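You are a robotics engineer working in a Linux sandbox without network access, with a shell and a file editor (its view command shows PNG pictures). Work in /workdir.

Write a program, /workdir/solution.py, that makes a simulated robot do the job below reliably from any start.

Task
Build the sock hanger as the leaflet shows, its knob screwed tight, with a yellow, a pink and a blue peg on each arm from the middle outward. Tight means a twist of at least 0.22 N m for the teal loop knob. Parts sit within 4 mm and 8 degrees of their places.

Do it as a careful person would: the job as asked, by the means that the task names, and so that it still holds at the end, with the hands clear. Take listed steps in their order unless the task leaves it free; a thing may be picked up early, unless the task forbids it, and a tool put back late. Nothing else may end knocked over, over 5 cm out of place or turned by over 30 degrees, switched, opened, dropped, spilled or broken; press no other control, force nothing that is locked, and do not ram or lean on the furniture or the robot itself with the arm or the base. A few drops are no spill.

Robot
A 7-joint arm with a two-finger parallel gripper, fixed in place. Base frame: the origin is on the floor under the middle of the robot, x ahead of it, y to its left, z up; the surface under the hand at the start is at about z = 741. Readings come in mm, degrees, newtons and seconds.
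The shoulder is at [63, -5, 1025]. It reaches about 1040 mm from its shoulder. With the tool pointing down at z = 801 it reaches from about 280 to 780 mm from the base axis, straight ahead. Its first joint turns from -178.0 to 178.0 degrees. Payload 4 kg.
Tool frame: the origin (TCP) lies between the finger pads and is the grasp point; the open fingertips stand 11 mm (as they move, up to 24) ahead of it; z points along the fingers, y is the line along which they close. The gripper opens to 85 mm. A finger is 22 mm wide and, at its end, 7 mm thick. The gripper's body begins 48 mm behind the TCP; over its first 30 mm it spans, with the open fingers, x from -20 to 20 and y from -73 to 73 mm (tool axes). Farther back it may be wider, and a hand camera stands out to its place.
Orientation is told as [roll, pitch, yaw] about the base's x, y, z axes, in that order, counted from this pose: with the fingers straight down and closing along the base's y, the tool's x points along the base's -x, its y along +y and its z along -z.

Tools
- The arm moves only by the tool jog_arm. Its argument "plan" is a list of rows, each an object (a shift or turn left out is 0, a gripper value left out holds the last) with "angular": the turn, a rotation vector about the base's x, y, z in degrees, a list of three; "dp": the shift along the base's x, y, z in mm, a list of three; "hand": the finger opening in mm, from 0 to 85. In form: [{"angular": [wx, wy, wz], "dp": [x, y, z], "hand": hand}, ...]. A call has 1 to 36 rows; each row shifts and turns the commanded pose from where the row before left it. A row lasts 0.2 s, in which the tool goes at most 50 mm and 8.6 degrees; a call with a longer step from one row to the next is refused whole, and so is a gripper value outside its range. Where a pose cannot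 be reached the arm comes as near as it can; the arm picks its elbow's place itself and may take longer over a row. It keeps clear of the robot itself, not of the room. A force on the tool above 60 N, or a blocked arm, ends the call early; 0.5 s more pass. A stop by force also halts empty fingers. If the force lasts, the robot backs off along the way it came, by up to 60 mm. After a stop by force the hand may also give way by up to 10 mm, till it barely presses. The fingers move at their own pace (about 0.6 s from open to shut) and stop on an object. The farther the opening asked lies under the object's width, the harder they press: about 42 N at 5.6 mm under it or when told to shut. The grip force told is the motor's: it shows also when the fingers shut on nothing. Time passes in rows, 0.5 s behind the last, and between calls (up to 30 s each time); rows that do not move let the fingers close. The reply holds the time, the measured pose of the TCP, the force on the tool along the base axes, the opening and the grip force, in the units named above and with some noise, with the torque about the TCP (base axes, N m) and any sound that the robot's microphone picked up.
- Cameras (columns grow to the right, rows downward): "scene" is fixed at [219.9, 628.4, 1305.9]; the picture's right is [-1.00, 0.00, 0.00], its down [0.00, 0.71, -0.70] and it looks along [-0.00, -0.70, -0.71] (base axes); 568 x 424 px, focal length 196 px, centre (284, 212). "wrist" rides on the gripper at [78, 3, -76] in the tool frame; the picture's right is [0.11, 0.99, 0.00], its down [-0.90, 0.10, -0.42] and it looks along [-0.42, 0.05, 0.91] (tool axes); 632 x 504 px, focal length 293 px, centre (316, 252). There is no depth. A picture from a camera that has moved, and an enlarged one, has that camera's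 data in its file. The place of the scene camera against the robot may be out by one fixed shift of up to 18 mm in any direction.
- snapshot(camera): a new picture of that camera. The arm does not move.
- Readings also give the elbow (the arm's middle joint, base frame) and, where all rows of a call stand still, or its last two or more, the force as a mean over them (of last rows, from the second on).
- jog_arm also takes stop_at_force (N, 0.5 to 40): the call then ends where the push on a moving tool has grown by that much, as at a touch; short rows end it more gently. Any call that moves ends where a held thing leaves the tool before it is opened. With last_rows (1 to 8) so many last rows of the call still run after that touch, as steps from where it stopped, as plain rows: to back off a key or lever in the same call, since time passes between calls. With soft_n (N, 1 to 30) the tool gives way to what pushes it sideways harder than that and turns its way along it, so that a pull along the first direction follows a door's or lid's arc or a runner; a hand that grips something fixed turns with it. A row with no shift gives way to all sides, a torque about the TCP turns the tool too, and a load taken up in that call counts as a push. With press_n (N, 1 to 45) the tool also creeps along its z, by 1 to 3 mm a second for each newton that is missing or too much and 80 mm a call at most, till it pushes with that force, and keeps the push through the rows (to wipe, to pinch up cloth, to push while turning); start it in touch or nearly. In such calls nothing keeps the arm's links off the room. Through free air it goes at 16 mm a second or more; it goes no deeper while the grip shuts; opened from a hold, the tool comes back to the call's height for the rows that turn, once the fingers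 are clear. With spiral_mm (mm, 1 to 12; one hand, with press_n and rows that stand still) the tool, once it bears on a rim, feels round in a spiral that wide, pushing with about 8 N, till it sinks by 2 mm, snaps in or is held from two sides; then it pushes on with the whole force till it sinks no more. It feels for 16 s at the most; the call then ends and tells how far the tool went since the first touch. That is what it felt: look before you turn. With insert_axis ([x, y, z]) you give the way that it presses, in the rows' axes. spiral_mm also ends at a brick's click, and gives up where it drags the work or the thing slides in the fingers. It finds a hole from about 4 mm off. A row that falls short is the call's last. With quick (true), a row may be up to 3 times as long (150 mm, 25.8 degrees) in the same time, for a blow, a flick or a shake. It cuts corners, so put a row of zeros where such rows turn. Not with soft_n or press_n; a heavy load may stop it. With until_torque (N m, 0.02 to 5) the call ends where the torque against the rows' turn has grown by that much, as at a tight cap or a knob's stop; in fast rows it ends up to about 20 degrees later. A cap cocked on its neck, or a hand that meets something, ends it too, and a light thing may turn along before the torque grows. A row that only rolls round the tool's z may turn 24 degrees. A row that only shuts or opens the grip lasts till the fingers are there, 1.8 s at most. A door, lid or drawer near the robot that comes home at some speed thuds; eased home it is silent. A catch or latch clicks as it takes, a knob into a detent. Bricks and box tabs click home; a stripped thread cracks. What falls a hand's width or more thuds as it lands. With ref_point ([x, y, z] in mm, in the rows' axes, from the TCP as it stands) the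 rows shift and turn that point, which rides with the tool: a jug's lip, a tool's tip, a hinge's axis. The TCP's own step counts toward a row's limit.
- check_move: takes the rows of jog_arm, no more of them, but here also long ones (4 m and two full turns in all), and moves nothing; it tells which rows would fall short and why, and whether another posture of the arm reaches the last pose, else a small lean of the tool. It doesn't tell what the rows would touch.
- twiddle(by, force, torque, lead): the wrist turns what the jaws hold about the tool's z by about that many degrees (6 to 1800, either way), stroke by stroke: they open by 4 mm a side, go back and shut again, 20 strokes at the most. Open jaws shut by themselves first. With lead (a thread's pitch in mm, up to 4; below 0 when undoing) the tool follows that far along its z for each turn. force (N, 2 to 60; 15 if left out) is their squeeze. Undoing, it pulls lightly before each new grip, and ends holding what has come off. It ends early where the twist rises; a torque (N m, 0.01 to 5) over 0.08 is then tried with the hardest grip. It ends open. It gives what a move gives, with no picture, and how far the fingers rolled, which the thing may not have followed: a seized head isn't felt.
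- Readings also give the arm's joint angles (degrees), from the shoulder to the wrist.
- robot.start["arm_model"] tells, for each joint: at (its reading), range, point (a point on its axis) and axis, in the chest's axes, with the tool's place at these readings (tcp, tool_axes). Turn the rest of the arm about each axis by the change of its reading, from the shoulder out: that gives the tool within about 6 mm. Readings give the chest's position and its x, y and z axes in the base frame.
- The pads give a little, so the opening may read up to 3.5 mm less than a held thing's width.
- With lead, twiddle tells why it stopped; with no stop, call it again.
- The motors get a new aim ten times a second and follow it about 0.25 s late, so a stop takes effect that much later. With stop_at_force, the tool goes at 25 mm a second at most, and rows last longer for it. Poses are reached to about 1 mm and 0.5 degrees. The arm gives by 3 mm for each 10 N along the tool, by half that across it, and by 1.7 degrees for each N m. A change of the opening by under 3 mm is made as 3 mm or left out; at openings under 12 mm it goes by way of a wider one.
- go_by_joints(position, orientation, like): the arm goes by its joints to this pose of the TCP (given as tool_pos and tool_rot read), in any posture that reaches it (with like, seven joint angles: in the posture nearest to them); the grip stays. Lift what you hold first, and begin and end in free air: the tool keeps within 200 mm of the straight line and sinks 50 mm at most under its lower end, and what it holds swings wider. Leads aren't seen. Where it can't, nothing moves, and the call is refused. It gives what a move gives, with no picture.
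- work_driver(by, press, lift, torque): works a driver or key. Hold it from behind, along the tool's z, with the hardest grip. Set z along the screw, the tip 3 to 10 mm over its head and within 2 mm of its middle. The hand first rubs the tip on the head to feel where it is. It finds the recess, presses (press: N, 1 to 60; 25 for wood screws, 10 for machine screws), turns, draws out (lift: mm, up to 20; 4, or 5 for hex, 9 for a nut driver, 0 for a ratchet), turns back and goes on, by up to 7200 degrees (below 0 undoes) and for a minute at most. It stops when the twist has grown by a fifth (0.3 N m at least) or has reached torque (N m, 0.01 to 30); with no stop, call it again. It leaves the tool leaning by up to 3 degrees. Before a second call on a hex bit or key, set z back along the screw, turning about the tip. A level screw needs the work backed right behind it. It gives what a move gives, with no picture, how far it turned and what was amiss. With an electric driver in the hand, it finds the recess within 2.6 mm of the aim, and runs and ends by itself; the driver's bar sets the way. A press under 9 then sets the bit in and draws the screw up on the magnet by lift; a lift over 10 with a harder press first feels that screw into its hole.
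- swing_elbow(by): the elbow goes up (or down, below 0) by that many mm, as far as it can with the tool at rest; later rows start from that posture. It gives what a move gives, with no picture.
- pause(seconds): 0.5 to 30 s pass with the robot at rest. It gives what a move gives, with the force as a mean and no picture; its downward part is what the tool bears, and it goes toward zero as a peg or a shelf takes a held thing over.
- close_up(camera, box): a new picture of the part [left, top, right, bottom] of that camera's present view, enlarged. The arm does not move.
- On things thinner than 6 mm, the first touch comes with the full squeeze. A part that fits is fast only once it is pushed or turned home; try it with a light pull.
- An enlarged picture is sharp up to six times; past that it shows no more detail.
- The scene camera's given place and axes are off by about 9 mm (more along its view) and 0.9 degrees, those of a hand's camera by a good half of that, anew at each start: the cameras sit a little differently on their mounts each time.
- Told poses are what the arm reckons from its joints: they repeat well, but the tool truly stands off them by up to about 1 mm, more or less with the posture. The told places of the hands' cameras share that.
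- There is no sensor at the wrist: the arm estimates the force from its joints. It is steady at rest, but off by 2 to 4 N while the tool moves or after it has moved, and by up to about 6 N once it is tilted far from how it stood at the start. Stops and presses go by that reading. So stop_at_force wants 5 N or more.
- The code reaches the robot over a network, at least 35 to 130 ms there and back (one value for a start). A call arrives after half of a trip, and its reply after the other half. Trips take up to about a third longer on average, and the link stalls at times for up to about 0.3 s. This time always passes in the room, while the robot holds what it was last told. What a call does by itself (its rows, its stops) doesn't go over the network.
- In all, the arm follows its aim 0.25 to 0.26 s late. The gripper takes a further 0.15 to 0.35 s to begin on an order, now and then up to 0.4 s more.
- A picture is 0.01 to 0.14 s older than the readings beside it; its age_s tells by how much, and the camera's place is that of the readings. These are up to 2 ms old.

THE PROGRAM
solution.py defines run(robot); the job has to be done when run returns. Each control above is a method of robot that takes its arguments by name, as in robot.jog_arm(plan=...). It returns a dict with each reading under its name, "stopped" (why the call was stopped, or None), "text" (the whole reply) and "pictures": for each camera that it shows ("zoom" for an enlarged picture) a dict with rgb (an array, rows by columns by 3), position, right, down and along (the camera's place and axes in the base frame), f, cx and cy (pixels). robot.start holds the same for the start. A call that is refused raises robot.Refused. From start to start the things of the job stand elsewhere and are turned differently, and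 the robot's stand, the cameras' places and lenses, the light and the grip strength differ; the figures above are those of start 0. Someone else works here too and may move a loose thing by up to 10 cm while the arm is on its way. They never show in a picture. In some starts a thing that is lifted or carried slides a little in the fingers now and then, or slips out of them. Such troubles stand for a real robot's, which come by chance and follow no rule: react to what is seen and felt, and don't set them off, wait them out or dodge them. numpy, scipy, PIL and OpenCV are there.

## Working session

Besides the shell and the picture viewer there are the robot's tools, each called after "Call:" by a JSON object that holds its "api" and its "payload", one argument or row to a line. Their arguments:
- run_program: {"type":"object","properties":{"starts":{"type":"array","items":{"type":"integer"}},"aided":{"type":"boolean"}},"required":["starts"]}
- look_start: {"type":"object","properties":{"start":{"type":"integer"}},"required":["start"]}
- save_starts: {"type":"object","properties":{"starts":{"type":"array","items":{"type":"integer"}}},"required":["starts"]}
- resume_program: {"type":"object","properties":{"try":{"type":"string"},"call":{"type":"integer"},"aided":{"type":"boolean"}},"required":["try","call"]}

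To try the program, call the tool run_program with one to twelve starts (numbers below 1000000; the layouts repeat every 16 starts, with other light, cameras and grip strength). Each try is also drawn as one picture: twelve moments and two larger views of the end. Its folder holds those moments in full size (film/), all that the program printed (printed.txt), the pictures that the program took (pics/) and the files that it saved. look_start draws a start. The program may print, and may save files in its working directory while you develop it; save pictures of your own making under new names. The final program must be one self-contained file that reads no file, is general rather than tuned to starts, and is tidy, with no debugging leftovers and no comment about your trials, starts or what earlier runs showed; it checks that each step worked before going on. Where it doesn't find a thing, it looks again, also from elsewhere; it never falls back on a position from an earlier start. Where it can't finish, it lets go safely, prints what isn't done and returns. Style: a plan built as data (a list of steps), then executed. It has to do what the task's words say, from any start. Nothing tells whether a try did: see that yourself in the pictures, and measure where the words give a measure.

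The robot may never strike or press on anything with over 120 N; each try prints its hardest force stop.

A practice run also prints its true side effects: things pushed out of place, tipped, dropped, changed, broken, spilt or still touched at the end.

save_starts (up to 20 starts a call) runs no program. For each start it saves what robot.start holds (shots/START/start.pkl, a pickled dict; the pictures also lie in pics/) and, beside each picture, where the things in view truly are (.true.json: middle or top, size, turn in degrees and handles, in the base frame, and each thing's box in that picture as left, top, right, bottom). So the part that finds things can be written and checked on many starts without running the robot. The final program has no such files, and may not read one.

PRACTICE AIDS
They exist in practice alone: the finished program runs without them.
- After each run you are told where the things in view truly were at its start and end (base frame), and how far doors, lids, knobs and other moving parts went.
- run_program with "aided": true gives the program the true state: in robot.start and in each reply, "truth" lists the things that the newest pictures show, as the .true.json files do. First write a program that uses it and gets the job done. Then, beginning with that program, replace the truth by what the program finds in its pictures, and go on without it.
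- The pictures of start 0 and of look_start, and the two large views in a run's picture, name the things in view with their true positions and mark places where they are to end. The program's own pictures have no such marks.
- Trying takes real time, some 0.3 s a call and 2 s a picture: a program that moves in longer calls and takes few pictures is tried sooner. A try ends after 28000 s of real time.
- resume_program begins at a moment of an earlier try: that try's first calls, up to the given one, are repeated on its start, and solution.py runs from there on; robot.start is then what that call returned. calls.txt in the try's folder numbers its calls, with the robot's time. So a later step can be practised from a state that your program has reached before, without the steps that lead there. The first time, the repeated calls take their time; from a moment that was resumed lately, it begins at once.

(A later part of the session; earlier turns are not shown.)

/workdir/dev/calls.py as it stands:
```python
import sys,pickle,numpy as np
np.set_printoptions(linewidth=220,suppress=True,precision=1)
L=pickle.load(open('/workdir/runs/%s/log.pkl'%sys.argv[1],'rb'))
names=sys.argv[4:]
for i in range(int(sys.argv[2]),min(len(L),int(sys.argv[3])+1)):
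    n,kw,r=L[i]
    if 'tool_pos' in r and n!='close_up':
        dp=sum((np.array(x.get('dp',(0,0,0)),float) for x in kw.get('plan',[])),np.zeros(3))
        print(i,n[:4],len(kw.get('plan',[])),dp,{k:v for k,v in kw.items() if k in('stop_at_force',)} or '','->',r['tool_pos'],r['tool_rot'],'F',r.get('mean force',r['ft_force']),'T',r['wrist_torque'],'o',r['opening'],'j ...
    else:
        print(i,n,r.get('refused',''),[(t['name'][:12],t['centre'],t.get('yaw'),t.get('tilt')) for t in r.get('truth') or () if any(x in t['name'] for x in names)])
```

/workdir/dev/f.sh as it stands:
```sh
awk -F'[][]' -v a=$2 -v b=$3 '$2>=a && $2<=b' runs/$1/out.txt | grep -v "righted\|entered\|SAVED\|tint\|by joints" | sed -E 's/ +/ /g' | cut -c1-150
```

View /tmp/m.png

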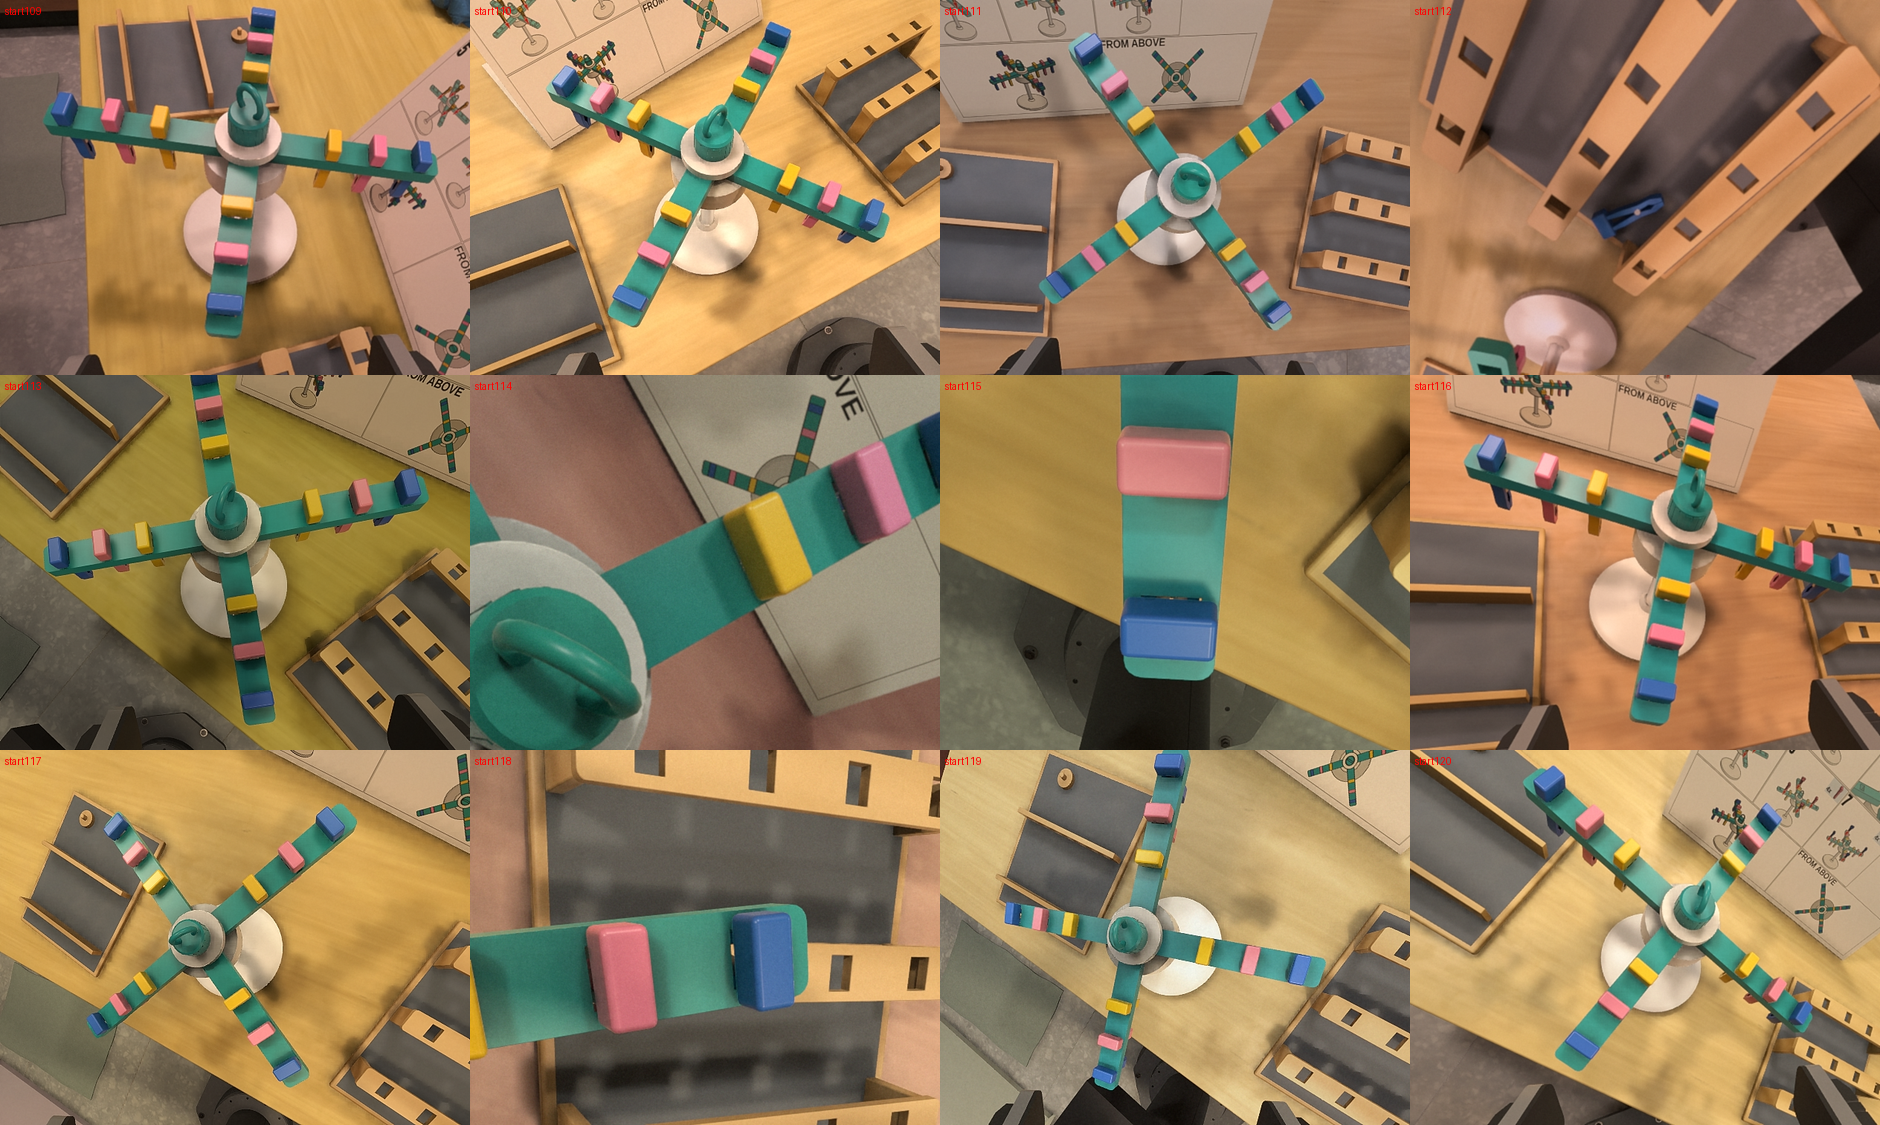

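```bash
cd /workdir && sh dev/f.sh 033_start114 270 400 | cut -c1-130; python3 dev/calls.py 033_start114 330 376 | cut -c1-170 | grep -v close_up | sed -E 's/ j \[.*//' | tail -36
```

```text
[270] held [-0. -0.3 0.2 -0.8 0.1 14.4] 0.87 31.70 
[270] down 1 [ 1.4 0. 1.7 -0.6 -0.4 -0.7] [-0.03 -0.03 -0.22]
[273] sighting knob [ 0.6 0.2 2.2 -0.1 -0.1 -103. ] 0.89
[280] hanger [-0.3 -0.2 -0. 0. -0. -0.3] 0.86
[282] seen [-0.1 1.1 -0.4 0. 0. 0.3] 0.79
[299] wring 7 -0.19 0.20 31.20 28.60
[303] wring 1 -0.08 0.33 31.70 28.90
[314] wring 7 0.06 0.24 31.70 29.00
[320] wring 3 -0.14 0.38 31.20 28.90
[328] wring 5 -0.06 0.39 31.70 28.50
[329] twists [0.18 0.3 0.22 0.38 0.39] 28.50
[333] hanger [ 0.1 -0. -0. 0. -0. -0.7] 0.92
[340] hanger [ 0.4 0.1 -0. -0. -0. -0.1] 0.91
[341] seen [ 0.6 0.1 0.5 0. -0. -2.6] 0.88
[354] wring 7 0.07 -0.16 5.10 27.30
[364] wring 7 -0.05 0.30 5.60 27.20
[368] wring 2 -0.06 0.46 5.60 27.20
[369] twists by loop [-0.11 0.36 0.42] 27.20
[372] hanger [-0.2 -3.2 0. 0. -0. 0.6] 0.12
[376] hanger sought [ 0.2 -2.8 -0. 0. 0. 48.9] 0.95
[380] sighting arm 1 [ 0.3 -0.1 -0.7 -1.1 0. 0.4] 0.98
[380] sighting arm 2 [-0.5 0. -0.7 0.8 -0. -0.1] 0.92
[380] sighting arm 3 [-0.6 0.5 -0.1 1.8 0.4 0.1] 0.96
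[380] sighting arm 4 [ 0.2 0. -0.4 0. 0.1 0.5] 0.94
[380] sighting cover [ 0.5 -0.7 0.8 -2.2 2. -0.1] 0.83
[380] sighting knob [-0. -0. 0.3 -0. -0. 32. ] 1.00
[380] carry hanger [ 0. 0. 0. -0. -0. -48.2]
[383] hanger [ 0.1 -0.2 -0. -0. 0. -0. ] 0.97
[385] seen [ 0.5 -0. 0. 0. 0. -0.6] 0.92
[398] hanger [-0.5 -0.4 -0. 0. 0. 0.1] 0.96
[398] take yellow peg [ 444.7 -123.1 807. 0.1 -0. 92.6] grip [ 0. 0. 26.5 -180. 0. -90. ] 11.20 0.00 10
334 jog_ 10 [ -13.6 -123.4   87.1]  -> [576.0, 157.0, 1105.5] [3.1, 24.8, -91.6] F [1.57, -1.5, 1.32] T [0.18, -0.05, 0.05] o 84.8
336 jog_ 17 [-144.2  123.1  -24.3]  -> [431.8, 280.0, 1080.6] [21.6, 29.6, -146.5] F [1.02, -0.95, 0.16] T [0.35, 0.04, 0.05] o 84.8
338 jog_ 3 [0. 0. 0.]  -> [431.8, 280.0, 1080.7] [21.6, 29.6, -146.5] F [1.21, -0.93, 0.1] T [0.35, 0.03, 0.08] o 25.3
339 jog_ 10 [157.7  -0.3 -62.8]  -> [589.3, 279.9, 1017.5] [0.1, -0.2, -155.9] F [1.82, -0.22, 0.58] T [0.1, 0.19, 0.2] o 25.3
342 jog_ 3 [  0.7   0.2 -22. ]  -> [590.1, 279.8, 995.7] [0.2, -0.1, -159.2] F [1.39, -0.8, -0.16] T [0.2, 0.01, -0.02] o 25.3
343 jog_ 5 [ -0.1   0.3 -14.2] {'stop_at_force': 7.0} -> [589.8, 280.2, 981.4] [0.0, 0.4, -158.7] F [1.58, -0.47, 0.47] T [0.23, 0.23, -0.05] o 25.3
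344 jog_ 5 [  0.2  -0.1 -13.9] {'stop_at_force': 7.0} -> [590.7, 280.5, 967.9] [-0.2, 0.0, -159.0] F [2.3, 0.1, 0.52] T [-0.08, 0.41, -0.03] o 25.3
345 jog_ 3 [-0.7 -0.4 -4.4] {'stop_at_force': 7.0} -> [590.0, 280.1, 963.7] [-0.2, 0.0, -159.0] F [2.59, -0.96, 1.22] T [0.26, 0.16, 0.07] o 25.3
346 jog_ 3 [0. 0. 0.]  -> [590.1, 280.4, 962.8] [-0.1, -0.3, -159.1] F [1.26, -0.48, 0.45] T [0.15, 0.08, -0.16] o 5.1
347 jog_ 3 [0. 0. 0.]  -> [590.1, 280.4, 962.9] [-0.1, -0.3, -161.4] F [1.46, -0.41, 1.14] T [-0.04, 0.07, 0.39] o 5.6
348 jog_ 3 [0. 0. 0.]  -> [590.3, 280.3, 962.9] [0.0, -0.4, -164.7] F [1.01, -0.93, 0.74] T [-0.15, 0.25, 0.29] o 5.6
349 jog_ 3 [0. 0. 0.]  -> [590.0, 280.9, 963.1] [0.0, -0.5, -167.7] F [1.87, -0.03, -1.91] T [0.14, 0.33, 0.11] o 5.1
350 jog_ 3 [0. 0. 0.]  -> [589.7, 279.7, 962.9] [0.1, -0.6, -170.7] F [2.23, -1.34, -2.62] T [-0.17, 0.29, -0.1] o 5.1
351 jog_ 3 [0. 0. 0.]  -> [588.8, 282.2, 963.1] [0.1, -0.4, -173.9] F [0.34, 0.64, -0.01] T [0.16, 0.28, -0.12] o 5.1
352 jog_ 3 [0. 0. 0.]  -> [590.6, 280.8, 963.5] [-0.1, 0.0, -177.1] F [3.52, 1.85, -0.06] T [0.02, 0.12, -0.02] o 5.1
353 jog_ 3 [0. 0. 0.]  -> [591.0, 279.2, 963.6] [0.2, 0.0, 179.9] F [4.51, -0.98, -0.22] T [0.14, 0.17, -0.22] o 5.1
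354 jog_ 3 [0. 0. 0.]  -> [590.0, 278.5, 963.8] [0.5, -0.2, 177.1] F [1.45, -3.03, 0.06] T [0.03, 0.29, -0.16] o 5.1
355 jog_ 3 [0. 0. 0.]  -> [589.5, 280.6, 963.5] [0.2, -0.5, 177.1] F [1.71, -0.94, -0.53] T [-0.02, 0.18, -0.05] o 14.7
356 jog_ 3 [0. 0. 0.]  -> [589.4, 276.8, 963.4] [0.3, -0.3, 176.9] F [0.58, -3.61, 1.33] T [-0.05, 0.28, -0.02] o 5.1
357 jog_ 3 [0. 0. 0.]  -> [587.3, 278.9, 963.5] [0.3, -0.4, 174.2] F [-1.9, -3.65, 2.54] T [0.14, 0.42, -0.03] o 5.1
358 jog_ 3 [0. 0. 0.]  -> [586.9, 282.0, 963.6] [0.3, -0.5, 171.4] F [-2.42, -0.99, 1.41] T [0.07, 0.39, 0.12] o 5.1
359 jog_ 3 [0. 0. 0.]  -> [587.5, 282.6, 963.5] [0.3, -0.3, 168.6] F [-0.08, 1.04, 1.46] T [0.27, 0.39, 0.2] o 5.6
360 jog_ 3 [0. 0. 0.]  -> [589.2, 282.0, 963.5] [0.0, -0.4, 165.7] F [1.91, 1.78, 1.11] T [0.17, 0.21, 0.25] o 5.6
361 jog_ 3 [0. 0. 0.]  -> [589.5, 280.8, 963.5] [0.2, -0.2, 162.5] F [2.45, 1.47, 0.79] T [0.26, 0.38, 0.19] o 5.6
362 jog_ 3 [0. 0. 0.]  -> [589.6, 280.8, 963.5] [0.1, -0.2, 159.6] F [-0.05, 0.9, 1.06] T [0.25, 0.18, 0.27] o 5.6
363 jog_ 3 [0. 0. 0.]  -> [590.8, 279.8, 963.5] [0.0, -0.2, 156.5] F [4.06, 0.32, 0.74] T [0.28, 0.46, 0.22] o 5.6
364 jog_ 3 [0. 0. 0.]  -> [590.3, 278.9, 963.6] [0.1, -0.2, 153.6] F [2.63, -1.7, 1.13] T [-0.12, 0.44, 0.3] o 5.6
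365 jog_ 3 [0. 0. 0.]  -> [589.6, 280.2, 963.3] [0.1, -0.2, 153.1] F [2.04, -0.95, 0.84] T [0.11, 0.33, -0.06] o 16.0
366 jog_ 3 [0. 0. 0.]  -> [589.3, 279.7, 963.3] [0.2, -0.2, 153.4] F [0.79, -1.78, 1.07] T [0.15, 0.55, 0.16] o 5.6
367 jog_ 3 [0. 0. 0.]  -> [589.5, 281.1, 963.2] [0.2, -0.3, 150.8] F [0.01, -1.03, 0.72] T [0.16, 0.33, 0.29] o 5.6
368 jog_ 3 [0. 0. 0.]  -> [590.9, 280.4, 963.4] [0.1, -0.3, 147.8] F [2.6, -0.31, 1.7] T [0.24, 0.12, 0.46] o 5.6
369 jog_ 3 [0. 0. 0.]  -> [589.4, 280.5, 963.5] [0.1, -0.3, 146.8] F [2.05, -0.6, 1.26] T [0.02, 0.19, 0.04] o 16.0
370 jog_ 6 [ 0.3 -0.1 55. ]  -> [589.8, 280.0, 1018.2] [0.1, -0.3, 146.7] F [1.05, -0.55, 1.06] T [0.23, 0.1, -0.07] o 16.0
371 jog_ 3 [0. 0. 0.]  -> [589.8, 280.0, 1018.1] [0.1, -0.3, 146.7] F [0.69, -0.61, 0.7] T [0.25, 0.07, -0.06] o 85.1
373 jog_ 13 [-191.4   15.5  120.8]  -> [398.2, 295.4, 1139.6] [3.0, 36.3, 178.9] F [0.15, -1.26, 0.87] T [0.3, -0.06, 0.07] o 85.1
375 jog_ 24 [ 219.9 -232.7  -25. ]  -> [618.3, 63.5, 1114.7] [-8.9, 41.8, -95.7] F [1.83, -1.17, 2.24] T [-0.14, 0.06, 0.05] o 85.1
```

```bash
cd /workdir && sh dev/f.sh 033_start112 590 700 | grep -v "hanger \[" | cut -c1-140; sh dev/f.sh 033_start119 240 375 | cut -c1-130
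```

```text
[590] its arm [ 0.2 0.1 -0. 0. 0. -0. ] 1.00
[590] sighting blue peg on arm 2 [ -0.7 -0.9 1.1 0.4 -0. -179.5] 0.77
[590] take blue peg [ 485. -117.4 808. -0. -0. -106.9] grip [ 0. 0. 26.5 180. 0. 90. ] 11.53 0.00 10
[596] seen [-0.2 -0.4 -0. 0. -0. 0.2] 1.00
[601] shut 11.60 [ 0.2 -0. -0.2 0.1 -0.4 -0.3] [-0.97 -2.31 1.2 ]
[605] Trying again to hang a blue peg in each outer slot, as the blue peg slipped out of the fingers.
[614] its arm [ 0.2 0.1 -0.1 -0. -0.1 -0.1] 0.93
[614] sighting blue peg on arm 3 [ 0. -0. -0. 0. 0. -0.] 0.00
[614] its arm [-0.1 0.2 -0. 0.1 -0. -0.2] 0.88
[614] sighting blue peg on arm 4 [ 0. -0. 0. 0. 0. 0.] 0.00
[629] stock blue peg [471.7 0.3 756.2 31. 88.8 79.3] 0.88
[629] take blue peg [ 470.9 -163.6 808. -0. -0. -106.9] grip [ 0. 0. 26.5 180. 0. 90. ] 11.53 0.00 10
[635] seen [-0.2 -0.1 -0. 0. -0. 0.8] 0.94
[640] shut 11.60 [ 0.1 0.7 -0.2 0.2 0.2 0.1] [-1.03 -0.47 -0.7 ]
[647] held [-0.2 0.2 -2.3 -0.3 0.3 -0. ] 0.92 11.60 
[647] host [-0.1 -0.4 -0.3 0. 0. 0.1] 0.85
[649] held [-0. -0. -0.1 0. 0.1 -0. ] 0.96 11.60 
[649] host [ 0.1 0.1 -0.3 0. 0. -0. ] 0.87
[657] pressed 2 4.81 9.19
[658] down 1 [-0.6 0.5 0.7 -0.1 0.2 -0.2] [1.18 2.76 3.27]
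[661] its arm [-0.1 0.3 -0. -0. 0. 0.1] 0.99
[661] sighting blue peg on arm 3 [-0.5 0.4 1. 0. -0.3 -0.5] 0.88
[669] track rack [-0.2 -0. 0.1 -0. 0.1 0. ] 0.48
[669] Trying again to hang a blue peg in each outer slot, as the blue peg is out of the hand's reach.
[693] track rack [ 0.1 -0.1 0.1 0. 0. 0. ] 0.47
[693] Trying again to hang a blue peg in each outer slot, as the blue peg is out of the hand's reach.
[245] wring 7 -0.02 -0.06 32.50 24.70
[256] wring 7 -0.01 0.21 32.50 24.30
[265] wring 6 -0.03 0.39 31.90 24.90
[276] wring 7 -0.09 0.31 31.90 25.00
[277] twists [0.19 0.08 0.24 0.35 0.48] 25.00
[281] hanger [ 0. 0.1 -0. 0. -0. -3.1] 0.81
[288] hanger [ 0.2 -0.3 -0. 0. 0. -0.1] 0.87
[289] seen [ 1. 0. 0.6 -0. -0. 2.3] 0.76
[294] wring 0 -0.04 -0.16 23.20 24.80
[296] wring 0 -0.06 -0.35 23.20 25.10
[298] wring 0 0.06 -0.13 22.90 25.20
[300] wring 0 -0.03 -0.17 22.90 24.50
[302] wring 0 -0.24 -0.25 22.90 24.70
[304] wring 0 -0.01 -0.23 22.90 25.20
[305] twists by loop [-0.1 -0.41 -0.1 0.07 -0.24 -0.16] 25.20
[308] hanger [ 0.1 0.1 -0. 0. 0. 0.7] 0.82
[315] Trying again to screw the knob tight, as the knob does not get tight.
[317] hanger [ 0.2 0.6 -0. 0. 0. 0. ] 0.83
[328] hanger [ 0.3 -0.6 -0. 0. 0. -0. ] 0.85
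[330] seen [-0.4 -0.6 1.4 -0. 0. 5.6] 0.86
[338] wring 1 -0.01 0.52 31.90 24.40
[349] wring 7 -0.04 0.14 32.50 24.30
[350] twists [0.64 0.23] 24.30
[354] hanger [ 0.2 -0.6 -0. 0. -0. -0.2] 0.83
[361] hanger [ 0.9 -0.2 -0. 0. -0. 0. ] 0.80
[362] seen [-0.7 -0.1 0.3 -0. 0. 3. ] 0.94
[368] wring 1 0.04 0.46 5.90 23.50
[371] wring 1 0.05 0.53 6.80 23.80
[372] twists by loop [0.41 0.62] 23.80
[375] hanger [ 0.5 0. -0. 0. 0. -0. ] 0.81
```

```bash
cd /workdir && wc -l src/* && cat src/80_builder*
```

```text
    87 src/00_head.py
   331 src/10_shapes.py
   178 src/15_kinds.py
   247 src/20_vision.py
   117 src/25_search.py
   201 src/30_scene.py
   245 src/40_arm.py
   130 src/50_pilot.py
   188 src/60_scout.py
   191 src/65_planner.py
   250 src/70_handler.py
   365 src/80_builder.py
  2530 total
# ---------------------------------------------------------------- the plan

TIGHT = 0.22
STRONG = 29.0
THREAD_PITCH = 1.25


@dataclass(frozen=True)
class Place:
    """Where a part belongs on its host, and how deep it goes in."""
    name: str
    kind: str
    host: str
    depth: float
    x: float = 0.0
    z: float = 0.0
    yaw: float = 0.0

    def seat(self, scale):
        return turn(z=self.yaw) @ shift(scale * self.x, 0, scale * self.z)

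    def home(self, scene):
        return scene.hanger[self.host].frame @ self.seat(scene.scale)

    def model(self, scene):
        return Thing(self.kind, scene.kinds[self.kind].shape, self.home(scene))


def goals_at(places, scene):
    return [Goal(place.home(scene) @ turn(z=spin)) for place in places for spin in scene.kinds[place.kind].spins]


@dataclass(frozen=True)
class Step:
    """A method of the builder, with the places that it concerns."""
    title: str
    action: str
    places: tuple = ()


SOCKETS = tuple(Place(f"arm {side + 1}", "arm", "stand", TENON_DEPTH, SOCKET_OFFSET, yaw=90 * side)
                for side in range(4))
COVER = Place("cover", "cover", "stand", STUD_HEIGHT - BAR_HEIGHT, z=BAR_HEIGHT)
KNOB_STARTED = Place("knob", "knob", "stand", KNOB_LEAD_IN, z=STUD_HEIGHT - KNOB_LEAD_IN)
KNOB = Place("knob", "knob", "stand", 0, z=BAR_HEIGHT + COVER_HEIGHT)
INNER, MIDDLE, OUTER = (
    tuple(Place(f"{peg} on {socket.name}", peg, socket.name, SHANK_LENGTH, SLOT_FIRST + rank * SLOT_PITCH, BAR_HEIGHT)
          for socket in SOCKETS)
    for rank, peg in enumerate(PEGS))
SLOTS = INNER + MIDDLE + OUTER
WHOLE = (*SOCKETS, COVER, KNOB, *SLOTS)

PLAN = [
    Step("find the kit", "survey"),
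    Step("clear the ground under the hanger", "clear_ground", (*SOCKETS, COVER, KNOB_STARTED, *SLOTS)),
    Step("set the four arms into the hub", "mount", SOCKETS),
    Step("lay the cover on the arms", "mount", (COVER,)),
    Step("set the knob on the stud", "mount", (KNOB_STARTED,)),
    Step("screw the knob tight", "tighten", (*SOCKETS, COVER, KNOB)),
    Step("hang a yellow peg in each inner slot", "mount", INNER),
    Step("hang a pink peg in each middle slot", "mount", MIDDLE),
    Step("hang a blue peg in each outer slot", "mount", OUTER),
    Step("leave the hanger where it stood", "put_back"),
    Step("set the arms square", "straighten", SOCKETS),
    Step("check the whole hanger", "review", WHOLE),
]


def surely_tight(twists):
    """Whether the latest measures of the twist lie above the mark by more than their noise explains."""
    return any(np.mean(twists[-count:]) - 0.19 / np.sqrt(count) > TIGHT for count in range(2, len(twists) + 1))


class Builder:
    """Carries out the steps of the plan."""

    def __init__(self, robot):
        self.arm, self.scene = Arm(robot), Scene()
        self.pilot = Pilot(self.arm, self.scene)
        self.scout = Scout(self.pilot)
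        self.handler = Handler(self.scout)
        self.planner = self.handler.planner
        self.clamped = False
        self.left_sites = []

    @property
    def handle(self):
        return self.scene.hanger["knob" if self.clamped else "stand"]

    def perform(self, step):
        """Does a step; after a mishap it takes stock and tries again, as long as it gets on."""
        mishaps = []
        while True:
            try:
                if mishaps and step.places:
                    self.recover(step.places)
                return getattr(self, step.action)(*step.places)
            except Trouble as trouble:
                mishaps.append(len(self.scene.hanger))
                if mishaps.count(mishaps[-1]) > 5:
                    raise
                print(f"Trying again to {step.title}, as {trouble}.")

    def recover(self, places):
        self.handler.unload()
        near = self.arm.frame[:3, 3]
        self.step_back()
        hanger = self.scene.hanger
        empty = [place for place in places
                 if place.host in hanger and place.name not in hanger and self.scout.missing(place.kind)]
        views = self.view_hanger() if empty else []
        for place in empty:
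            part = self.sighting(place, views)
            if part and self.scout.missing(place.kind):
                hanger[place.name] = part
                self.inspect(place, views)
        self.scout.restock(near)

    def survey(self):
        self.scout.survey()
        if any(map(self.scout.missing, KIT)):
            self.scout.restock(self.scene.fixtures["tray"].middle)
        note("scale", self.scene.scale * 100, "table", self.scene.table, "fix", self.arm.fix)  #D

    def foresee(self, filled):
        """A planner for the scene as it will be once these places are filled."""
        used = {place.kind for place in filled}
        later = self.planner.without(*(part for part in self.scene.loose if part.kind in used))
        for place in filled:
            later.scene.hanger[place.name] = place.model(later.scene)
        return later

    def clear_ground(self, *places):
        """Moves those parts aside that the growing hanger would keep the hand from."""
        for part in list(self.scene.loose):
            own = [place for place in places if place.kind == part.kind]
            later = self.foresee(places[:places.index(own[0])])
            if part in self.scene.loose and not later.can_take(part) and self.planner.can_take(part):
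                self.shift_for_grip([part], goals_at(own, later.scene), later)

    def mount(self, *places):
        """Fills those places that are empty."""
        def awkward(part):
            return part.frame[2, 2] < 0.7 or np.linalg.norm((part.middle - scene.stand.middle)[:2]) < 200

        scene, name = self.scene, places[0].kind
        for _ in range(len(places) + 6):
            empty = [place for place in places if place.name not in scene.hanger]
            if not empty:
                return
            save_state(self.scout, name)  #D
            parts, goals = [part for part in scene.loose if part.kind == name], goals_at(empty, scene)
            move = self.planner.choose(filter(awkward, parts), goals) or self.planner.choose(parts, goals)
            if not parts:
                raise Trouble(f"one {name} is missing")
            if not move:
                if self.shift_for_grip(parts, goals) or self.make_room(parts, goals):
                    continue
                self.scout.restock(parts[0].middle)
                raise Trouble(f"the {name} is out of the hand's reach")
            place = min(empty, key=lambda place: gap(place.home(scene), move.goal.frame)[0])
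            seats = [place.seat(scene.scale) @ turn(z=spin) for spin in scene.kinds[name].spins]
            self.handler.take(move)
            scene.hanger[place.name] = self.handler.insert(scene.hanger[place.host], seats, scene.scale * place.depth)
            self.inspect(place, [self.arm.look(scene.hanger[place.name].points, 15)])
        raise Trouble(f"no grip suits the {name}")

    def shift_for_grip(self, parts, goals, later=None):
        """Lays one of the parts down anew, if it can then be gripped as the goals require."""
        move = next(filter(None, (self.planner.stopover(part, goals, later) for part in parts)), None)
        if move:
            self.handler.take(move)
            self.handler.set_down([move.goal])
            self.scout.restock(move.goal.frame[:3, 3])
        return bool(move)

    def make_room(self, parts, goals):
        """Sets the hanger a little aside, if that lets the hand get at one of the parts."""
        site = self.planner.sidestep(self.handle, parts, goals)
        if site is not None:
            left = self.scene.stand.frame
            self.handler.carry_hanger(self.handle, site)
            self.left_sites.append(left)
            self.step_back()
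            self.scout.restock(parts[0].middle)
        return site is not None

    def put_back(self):
        while self.left_sites:
            self.handler.carry_hanger(self.handle, self.left_sites[-1])
            self.step_back()
            if max(gap(self.scene.stand.frame, self.left_sites[-1])) > 10:
                raise Trouble("the hanger is not back at its site")
            self.left_sites.pop()

    def sighting(self, place, views):
        """The part that the views show in its place or part way in, or None; a peg's arm is measured along with it."""
        scene, host = self.scene, self.scene.hanger[place.host]
        if place.kind in PEGS:
            swung = scene.refit(host, views, MOUNTED)
            note("  its arm", inverse(host.frame) @ swung.frame, swung.quality)  #D
            host.frame = swung.frame if swung.quality > 0.5 else host.frame
        part = scene.hanger.get(place.name, place.model(scene))
        seen = scene.locate(part, views, (2, 2, 2, 3, 3, 5), [rise * UP for rise in np.arange(5, place.depth - 8, 6)])
        note("  sighting", place.name, inverse(place.home(self.scene)) @ seen.frame, seen.quality)  #D
        return seen if seen.quality > 0.5 else None

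    def seated(self, place, part):
        """Whether the part sits in its place, but for its play; arms and cover sag a little till they are clamped."""
        home, spins = place.home(self.scene), self.scene.kinds[place.kind].spins
        skews = [gap(home @ turn(z=spin), part.frame)[1] for spin in spins]
        skew = angle(home[:3, 2], part.frame[:3, 2]) if len(spins) > 2 else min(skews)
        leeway = 2.7 if place.kind in PEGS else 4 if self.clamped else 6
        ideal = part.at(home @ turn(z=yaw_between(home, part.frame)))
        return np.linalg.norm(part.middle - ideal.middle) < leeway and skew < 8

    def inspect(self, place, views):
        """Makes sure that a part sits in its place, with a closer look and a push if need be."""
        scene, part = self.scene, self.scene.hanger[place.name]
        seen = self.sighting(place, views)
        for closer in range(3):
            if seen and self.seated(place, seen) and (closer or seen.quality > 0.65):
                break
            if closer:
                if not seen or seen.frame[2, 2] < 0.95 or not scene.kinds[place.kind].pushes:
                    break
                part.frame = seen.frame
                self.handler.push_home(part, place.home(scene))
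            self.step_back()
            seen = self.sighting(place, self.scout.two_views(part.middle, part.radius + 10))
        part.frame = (seen or part).frame
        if not seen or not self.seated(place, seen):
            if not self.clamped or (place.kind in PEGS and not seen):
                del scene.hanger[place.name]
                scene.loose += [part] if seen else []
            raise Trouble(f"the {place.name} is not in its place")
        if self.clamped:
            self.square_up()

    def square_up(self):
        """Notes that the clamped parts lie level in their places; only their turn about the vertical has play."""
        for place in WHOLE:
            if place.name in self.scene.hanger:
                part = self.scene.hanger[place.name]
                part.frame = shift(*place.home(self.scene)[:3, 3]) @ turn(z=bearing(part.frame[:3, 0]))

    def step_back(self):
        self.pilot.rise()
        self.arm.grip(85)
        self.scout.check_hanger()

    def view_hanger(self):
        views = self.scout.two_views(self.scene.stand.frame[:3, 3], 180)
        seen = self.scene.fit_hanger(self.scene.stand.frame, views)
        if seen.quality > 0.6:
            self.scene.move_hanger(seen.frame)
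        return views

    def reach_for_knob(self, knob, choices):
        """Brings the fingers round the knob with that grip which leaves the wrist room to turn."""
        knob.frame = shift(*self.scene.stand.frame[:2, 3], knob.frame[2, 3]) @ turn(z=bearing(knob.frame[:3, 0]))
        grip = cheapest([(abs(self.arm.reach.joints(knob.frame @ grip.frame)[6] - 60), grip) for grip in choices],
                        lambda grip: 0 if self.planner.play(knob, grip) else np.inf)
        if not grip:
            raise Trouble("the hand has no room over the knob")
        self.handler.reach_for(knob, grip, (1, 1, 1, 0.01, 0.01, 10))
        return grip

    def turn_body(self, knob):
        """Runs the knob down its thread and turns it on by small steps; tells whether that has made it tight."""
        arm, twists = self.arm, []
        grip = self.reach_for_knob(knob, [grip for grip in self.scene.kinds["knob"].grips if grip.frame[2, 2] < -0.999])
        if any(arm.do("twiddle", by=720, force=20, torque=0.1, lead=THREAD_PITCH)["stopped"] for _ in range(6)):
            while len(twists) < 12 and not surely_tight(twists):
                start = pose((knob.frame @ grip.frame)[:3, :3], arm.frame[:3, 3])
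                arm.follow(arm.reach.line(arm.frame, start, arm.spin_to(start)))
                twists.append(arm.wring(grip.width))
            self.square_up()
        note("twists", np.array(twists), arm.strength)  #D
        return surely_tight(twists) and arm.strength > STRONG

    def turn_loop(self, knob):
        """Turns the knob on by its loop, like a wing nut; tells whether that has made it tight."""
        scale, twists = self.scene.scale, []
        grip = self.reach_for_knob(knob, grips(shift(z=scale * KNOB_HEIGHT + 2.5), 2 * scale * LOOP_WIRE, (0,)))
        while len(twists) < 6 and not surely_tight(twists):
            twists.append(self.arm.wring(grip.width))
        note("twists by loop", np.array(twists), self.arm.strength)  #D
        return surely_tight(twists)

    def tighten(self, *clamped):
        """Screws the knob tight by its round body, and by its loop as well where the fingers are too weak for that.

        A stand that has turned along is turned back.
        """
        scene, knob, site = self.scene, self.scene.hanger["knob"], self.scene.stand.frame
        save_state(self.scout, "tighten")  #D
        for way in (self.turn_body, self.turn_loop):
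            tight = way(knob)
            self.handler.back_off()
            self.step_back()
            views = self.view_hanger()
            knob.frame = best(fit(knob.at(knob.frame @ turn(z=yaw)), views, (1, 1, 3, 1, 1, 15), 3, scene.things(knob))
                              for yaw in range(0, 180, 20)).frame
            if tight:
                break
        else:
            raise Trouble("the knob does not get tight")
        self.clamped = True
        for place in clamped:
            self.inspect(place, views)
        if abs(yaw_between(site, scene.stand.frame)) > 18:
            self.handler.carry_hanger(knob, pose(site[:3, :3], scene.stand.frame[:3, 3]))
            self.step_back()

    def straighten(self, *places):
        """Swings those arms back that stand to one side within the play of their sockets."""
        scene = self.scene
        for leeway in (0.9, 1.3, 2.5, 2.5):
            self.step_back()
            views = self.view_hanger()
            for place in places:
                self.inspect(place, views)
            turns = {place: yaw_between(scene.hanger[place.name].frame, place.home(scene)) for place in places}
            note("turns", np.array(list(turns.values())))  #D
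            crooked = [place for place in places if abs(turns[place]) > leeway]
            if not crooked:
                return
            for place in crooked:
                self.handler.swivel(scene.hanger[place.name], turns[place])
                scene.hanger[place.name].frame = place.home(scene)
                self.square_up()
        raise Trouble("an arm stays askew")

    def review(self, *places):
        """Looks the hanger over, after hanging up any peg that has come off."""
        for place in places:
            self.mount(place)
        self.step_back()
        views = self.view_hanger()
        for place in places:
            self.inspect(place, views)

    def stand_clear(self):
        self.handler.unload()
        with contextlib.suppress(Trouble):
            self.put_back()
        self.pilot.rise()
        self.arm.grip(85)
        self.arm.slide(self.arm.reach.drawn_in(shift(z=60) @ self.arm.frame))


def run(robot):
    builder, steps = Builder(robot), list(PLAN)
    try:
        while steps:
            builder.perform(steps[0])
            steps.pop(0)
        print("The hanger is built.")
    except Trouble as trouble:
        print(f"Stopped, as {trouble}. Not done: {'; '.join(step.title for step in steps)}.")
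    try:
        builder.stand_clear()
    except Trouble as trouble:
        print(f"The hand is not clear, as {trouble}.")
```

```bash
cd /workdir && cat src/40_arm*
```

```text
# ---------------------------------------------------------------- the arm

EMPTY = 4.0
GIVE = 0.3
EASINGS = np.array([shift(20 * out) @ turn(8 * side, 8 * lean)
                    for out, side, lean in sorted(itertools.product(range(-4, 5), repeat=3), key=np.linalg.norm)])


def tool_frame(reading):
    return pose(Rotation.from_euler("xyz", reading["tool_rot"], degrees=True).as_matrix(), reading["tool_pos"]) @ DOWN


def lean_and_spin(frame):
    """Splits a tool orientation into a spin about the vertical and a lean away from it."""
    lean = swing(-UP, frame[:3, 2])
    return turn_between(np.eye(4), lean), bearing((inverse(lean) @ frame @ DOWN)[:3, 0])


class Reach:
    """An elbow-up model of the arm, for judging poses before the robot is asked."""

    def __init__(self, start):
        model = start["arm_model"]
        base, shoulder, _, elbow, _, wrist, _ = np.array(model["point"])
        self.shoulder = np.array([base[0], base[1], shoulder[2]]) + start["chest position"]
        self.upper = np.linalg.norm(elbow - shoulder)
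        self.fore = np.linalg.norm(wrist - elbow)
        self.hand = np.linalg.norm(model["tcp"] - wrist)
        self.missed = []

    def wrist(self, frames):
        return frames[..., :3, 3] - self.hand * frames[..., :3, 2] - self.shoulder

    def outward(self, point):
        return unit((point - self.shoulder) * (1, 1, 0))

    def joints(self, frames):
        """The seven joint angles for a frame or for each of a stack of frames."""
        wrist, upper, fore = self.wrist(frames), self.upper, self.fore
        x, y, z = np.split(wrist, 3, axis=-1)
        bend = np.arccos(np.clip((x * x + y * y + z * z - upper ** 2 - fore ** 2) / (2 * upper * fore), -1, 1))
        pitch = np.arctan2(np.hypot(x, y), z) + np.arctan2(upper * np.sin(bend), fore + upper * np.cos(bend))
        out = unit(wrist * (1, 1, 0))
        forearm = np.stack([out * np.cos(pitch) - UP * np.sin(pitch), np.cross(UP, out),
                            out * np.sin(pitch) + UP * np.cos(pitch)], -2)
        rest = (forearm @ frames[..., :3, :3])[..., None, :, :]
        return np.degrees(np.concatenate([
            np.arctan2(y, x), pitch - bend, 0 * bend, bend, -np.arctan2(rest[..., 1, 2], rest[..., 0, 2]),
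            np.arccos(np.clip(rest[..., 2, 2], -1, 1)), np.arctan2(rest[..., 2, 1], rest[..., 2, 0])], -1))

    def strain(self, frames):
        """Zero for an easy pose, infinite beyond the joints' ends; it grows toward them and toward missed goals."""
        bend, twist, flex, roll = np.moveaxis(self.joints(frames), -1, 0)[3:]
        shares = np.array([(36 - bend) / 20, (bend - 122) / 18, (abs(twist) - 70) / 50,
                           (35 - flex) / 20, (flex - 102) / 11, (abs(roll) - 140) / 32])
        apart = (np.linalg.norm((self.wrist(frames) - self.wrist(goal))[..., :2], axis=-1) for goal in self.missed)
        return (np.where(shares > 1, np.inf, np.maximum(shares, 0) ** 2).sum(0)
                + sum(3 * np.exp(-far / 80) for far in apart))

    def forearm(self, frame):
        heading, pitch, _, bend = self.joints(frame)[:4]
        wrist = self.shoulder + self.wrist(frame)
        return Thing("forearm", FOREARM, shift(*wrist) @ turn(z=heading) @ turn(y=pitch + bend))

    def eased(self, frame):
        """The frame, shifted and leant as little as brings it within the joints' range."""
        base = shift(*frame[:3, 3]) @ turn(z=bearing(self.wrist(frame)))
        frames = base @ EASINGS @ inverse(base) @ frame
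        return frames[np.argmax(self.strain(frames) < np.inf)]

    def drawn_in(self, frame):
        """The frame, moved level toward the shoulder as far as the arm's length demands."""
        wrist = self.wrist(frame)
        excess = np.hypot(*wrist[:2]) - np.sqrt((0.99 * (self.upper + self.fore)) ** 2 - wrist[2] ** 2)
        return shift(*(-max(excess, 0) * unit(wrist * (1, 1, 0)))) @ frame

    def winding(self, frame, joints):
        """The tool's spin, counted with the full turn that these joint angles stand for."""
        rough = bearing(self.wrist(frame)) + 0.7 * joints[4] + joints[6] - 180
        return rough + wrap(lean_and_spin(frame)[1] - rough)

    def line(self, start, goal, spin=None, step=40.0):
        """Frames, one a row, from start to goal; spin is the turn about the vertical on the way."""
        (lean, first), (last_lean, last) = lean_and_spin(start), lean_and_spin(goal)
        spin = wrap(last - first) if spin is None else spin
        rows = int(max(gap(start, goal)[0] / step, (abs(spin) + np.linalg.norm(last_lean - lean)) / 8)) + 1
        return [shift(*(start[:3, 3] + share * (goal - start)[:3, 3])) @ turn(*(lean + share * (last_lean - lean)))
                @ turn(z=first + share * spin) @ DOWN for share in np.arange(1, rows + 1) / rows]


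class Arm:
    """The robot's controls in terms of frames, and its wrist camera."""

    def __init__(self, robot):
        self.robot = robot
        self.reading = robot.start
        self.held = None
        self.strength = 0.0
        self.reach = Reach(robot.start)
        self.lens = View(robot.snapshot(camera="wrist")["pictures"]["wrist"])
        self.mount = inverse(self.frame) @ self.lens.told
        self.fix = np.eye(4)
        self.balance = np.ones(3)

    @property
    def frame(self):
        return tool_frame(self.reading)

    @property
    def opening(self):
        return self.reading["opening"]

    @property
    def force(self):
        return np.array(self.reading.get("mean force", self.reading["ft_force"]))

    @property
    def twist(self):
        return self.reading["wrist_torque"][2]

    @property
    def wound_up(self):
        """Whether the elbow has drifted far to one side."""
        return abs(self.reading["joint angles"][2]) > 40

    def load(self, frame):
        """What the fingers hold, as a list, with the tool at that frame."""
        return [self.held.at(frame @ self.held.frame)] if self.held else []

    def do(self, control, **arguments):
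        try:
            self.reading = getattr(self.robot, control)(**arguments)
        except self.robot.Refused as refusal:
            raise Trouble(f"{control} was refused: {refusal}") from None
        if self.held and self.opening < EMPTY:
            lost, self.held = self.held, None
            raise Trouble(f"the {lost.kind} slipped out of the fingers")
        return self.reading

    def rows(self, frames):
        rows, here = [], self.frame
        for frame in frames:
            distance, degrees = gap(here, frame)
            parts = int(max(distance / 49, degrees / 8.5)) + 1
            rows += parts * [{"dp": ((frame - here)[:3, 3] / parts).tolist(),
                              "angular": (turn_between(here, frame) / parts).tolist()}]
            here = frame
        return rows

    def follow(self, frames, **options):
        """Goes through the frames and settles; gives the reason if the robot stopped short."""
        rows = self.rows(frames) + [{}, {}]
        for first in range(0, len(rows), 36):
            if self.do("jog_arm", plan=rows[first:first + 36], **options)["stopped"]:
                break
        return self.reading["stopped"]

    def slide(self, goal, step=40.0, **options):
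        return self.follow(self.reach.line(self.frame, goal, step=step), **options)

    def creep(self, goal, force=7.0):
        """Moves slowly to the goal; tells whether it got there without meeting anything."""
        way, free = unit((goal - self.frame)[:3, 3]), self.force
        for _ in range(2):
            if not self.slide(goal, 5, stop_at_force=force):
                return True
            note("  creep stop", gap(self.frame, goal), free, self.force, self.reading["ft_force"])  #D
            if (free - self.force) @ way > 0.7 * force:
                break
        return False

    def stir(self, radius):
        """Feels round in a level spiral, keeping the push that the hand has, and ends in its middle."""
        spiral = [carry(turn(z=360 * done), (radius * min(1, done / 2), 0, 0)) for done in np.linspace(0.1, 3, 30)]
        self.follow([shift(*offset) @ self.frame for offset in spiral] + [self.frame])

    def press(self, floor, free):
        """Pushes down, at most to the floor, then takes the push off; tells whether it met a firm stop."""
        push = 0.0
        for _ in range(40):
            height = self.frame[2, 3]
            self.follow([shift(z=-1.2) @ self.frame])
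            push, sunk = (self.force - free)[2], height - self.frame[2, 3]
            if push > 16 or (push > 8 and sunk < 0.6) or self.frame[2, 3] < floor:
                break
        note("  pressed", _, self.frame[2, 3] - floor, push)  #D
        self.follow([shift(z=GIVE * push) @ self.frame])
        return push > 4

    def wring(self, width):
        """Grips, turns clockwise till that gets hard or pries the fingers apart, and opens; gives the twist borne.

        The torque reading drifts as the arm moves, so the twist is its change on letting go.
        """
        free = self.twist
        self.grip(0)
        self.strength = self.reading["grasp_force"]
        for _ in range(8):
            if self.twist - free > 0.38 or abs(self.opening - width) > 3:
                break
            self.follow([self.frame @ turn(z=3)])
        loaded, opening = self.twist, self.opening
        note("  wring", _, free, loaded, self.opening, self.strength)  #D
        self.grip(max(opening, width) + 10)
        if opening < width - 3:
            raise Trouble("the fingers have lost the knob")
        return loaded - self.twist

    def spin_to(self, goal):
        """The turn about the vertical that leads to the goal within the wrist's range."""
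        return (self.reach.winding(goal, self.reach.joints(goal))
                - self.reach.winding(self.frame, self.reading["joint angles"]))

    def by_joints(self, goal):
        """Goes to the goal, if the robot finds a way, and ends with the elbow up."""
        orientation = Rotation.from_matrix((goal @ DOWN)[:3, :3]).as_euler("xyz", degrees=True)
        with contextlib.suppress(self.robot.Refused):
            self.reading = self.robot.go_by_joints(position=goal[:3, 3].tolist(), orientation=orientation.tolist(),
                                                   like=self.reach.joints(goal).tolist())
        note("  by joints", self.reading["joint angles"], self.reach.joints(goal), REC.log[-1][2].get("refused"))  #D

    def grip(self, opening):
        self.do("jog_arm", plan=[{"hand": float(np.clip(opening, 0, 85))}, {}, {}])

    def vantage(self, frame):
        """The camera of the whole picture with the tool at that frame."""
        view = copy.copy(self.lens)
        view.frame = frame @ self.mount @ self.fix
        view.blockers = [Thing("fingers", finger_shape(round(self.opening)), frame)] + self.load(frame)
        return view

    def look(self, points=None, margin=8.0):
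        """A picture, enlarged to the given points with a margin in mm round them."""
        whole = self.vantage(self.frame)
        middle, size = whole.size / 2, whole.size
        if points is not None:
            pixels = np.clip(whole.project(points), 0, whole.size)
            border = margin * whole.focus / max(carry(inverse(whole.frame), points)[:, 2].min(), 80)
            size = whole.size * np.clip(((np.ptp(pixels, axis=0) + 2 * border) / whole.size).max(), 1 / 6, 1)
            middle = np.clip((pixels.min(0) + pixels.max(0)) / 2, size / 2, whole.size - size / 2)
        corners = np.r_[middle - size / 2, middle + size / 2].round().astype(int).tolist()
        view = View(self.robot.close_up(camera="wrist", box=corners)["pictures"]["zoom"], self.fix, self.balance)
        view.tool = view.told @ inverse(self.mount)
        view.blockers = self.vantage(view.tool).blockers
        return view
```

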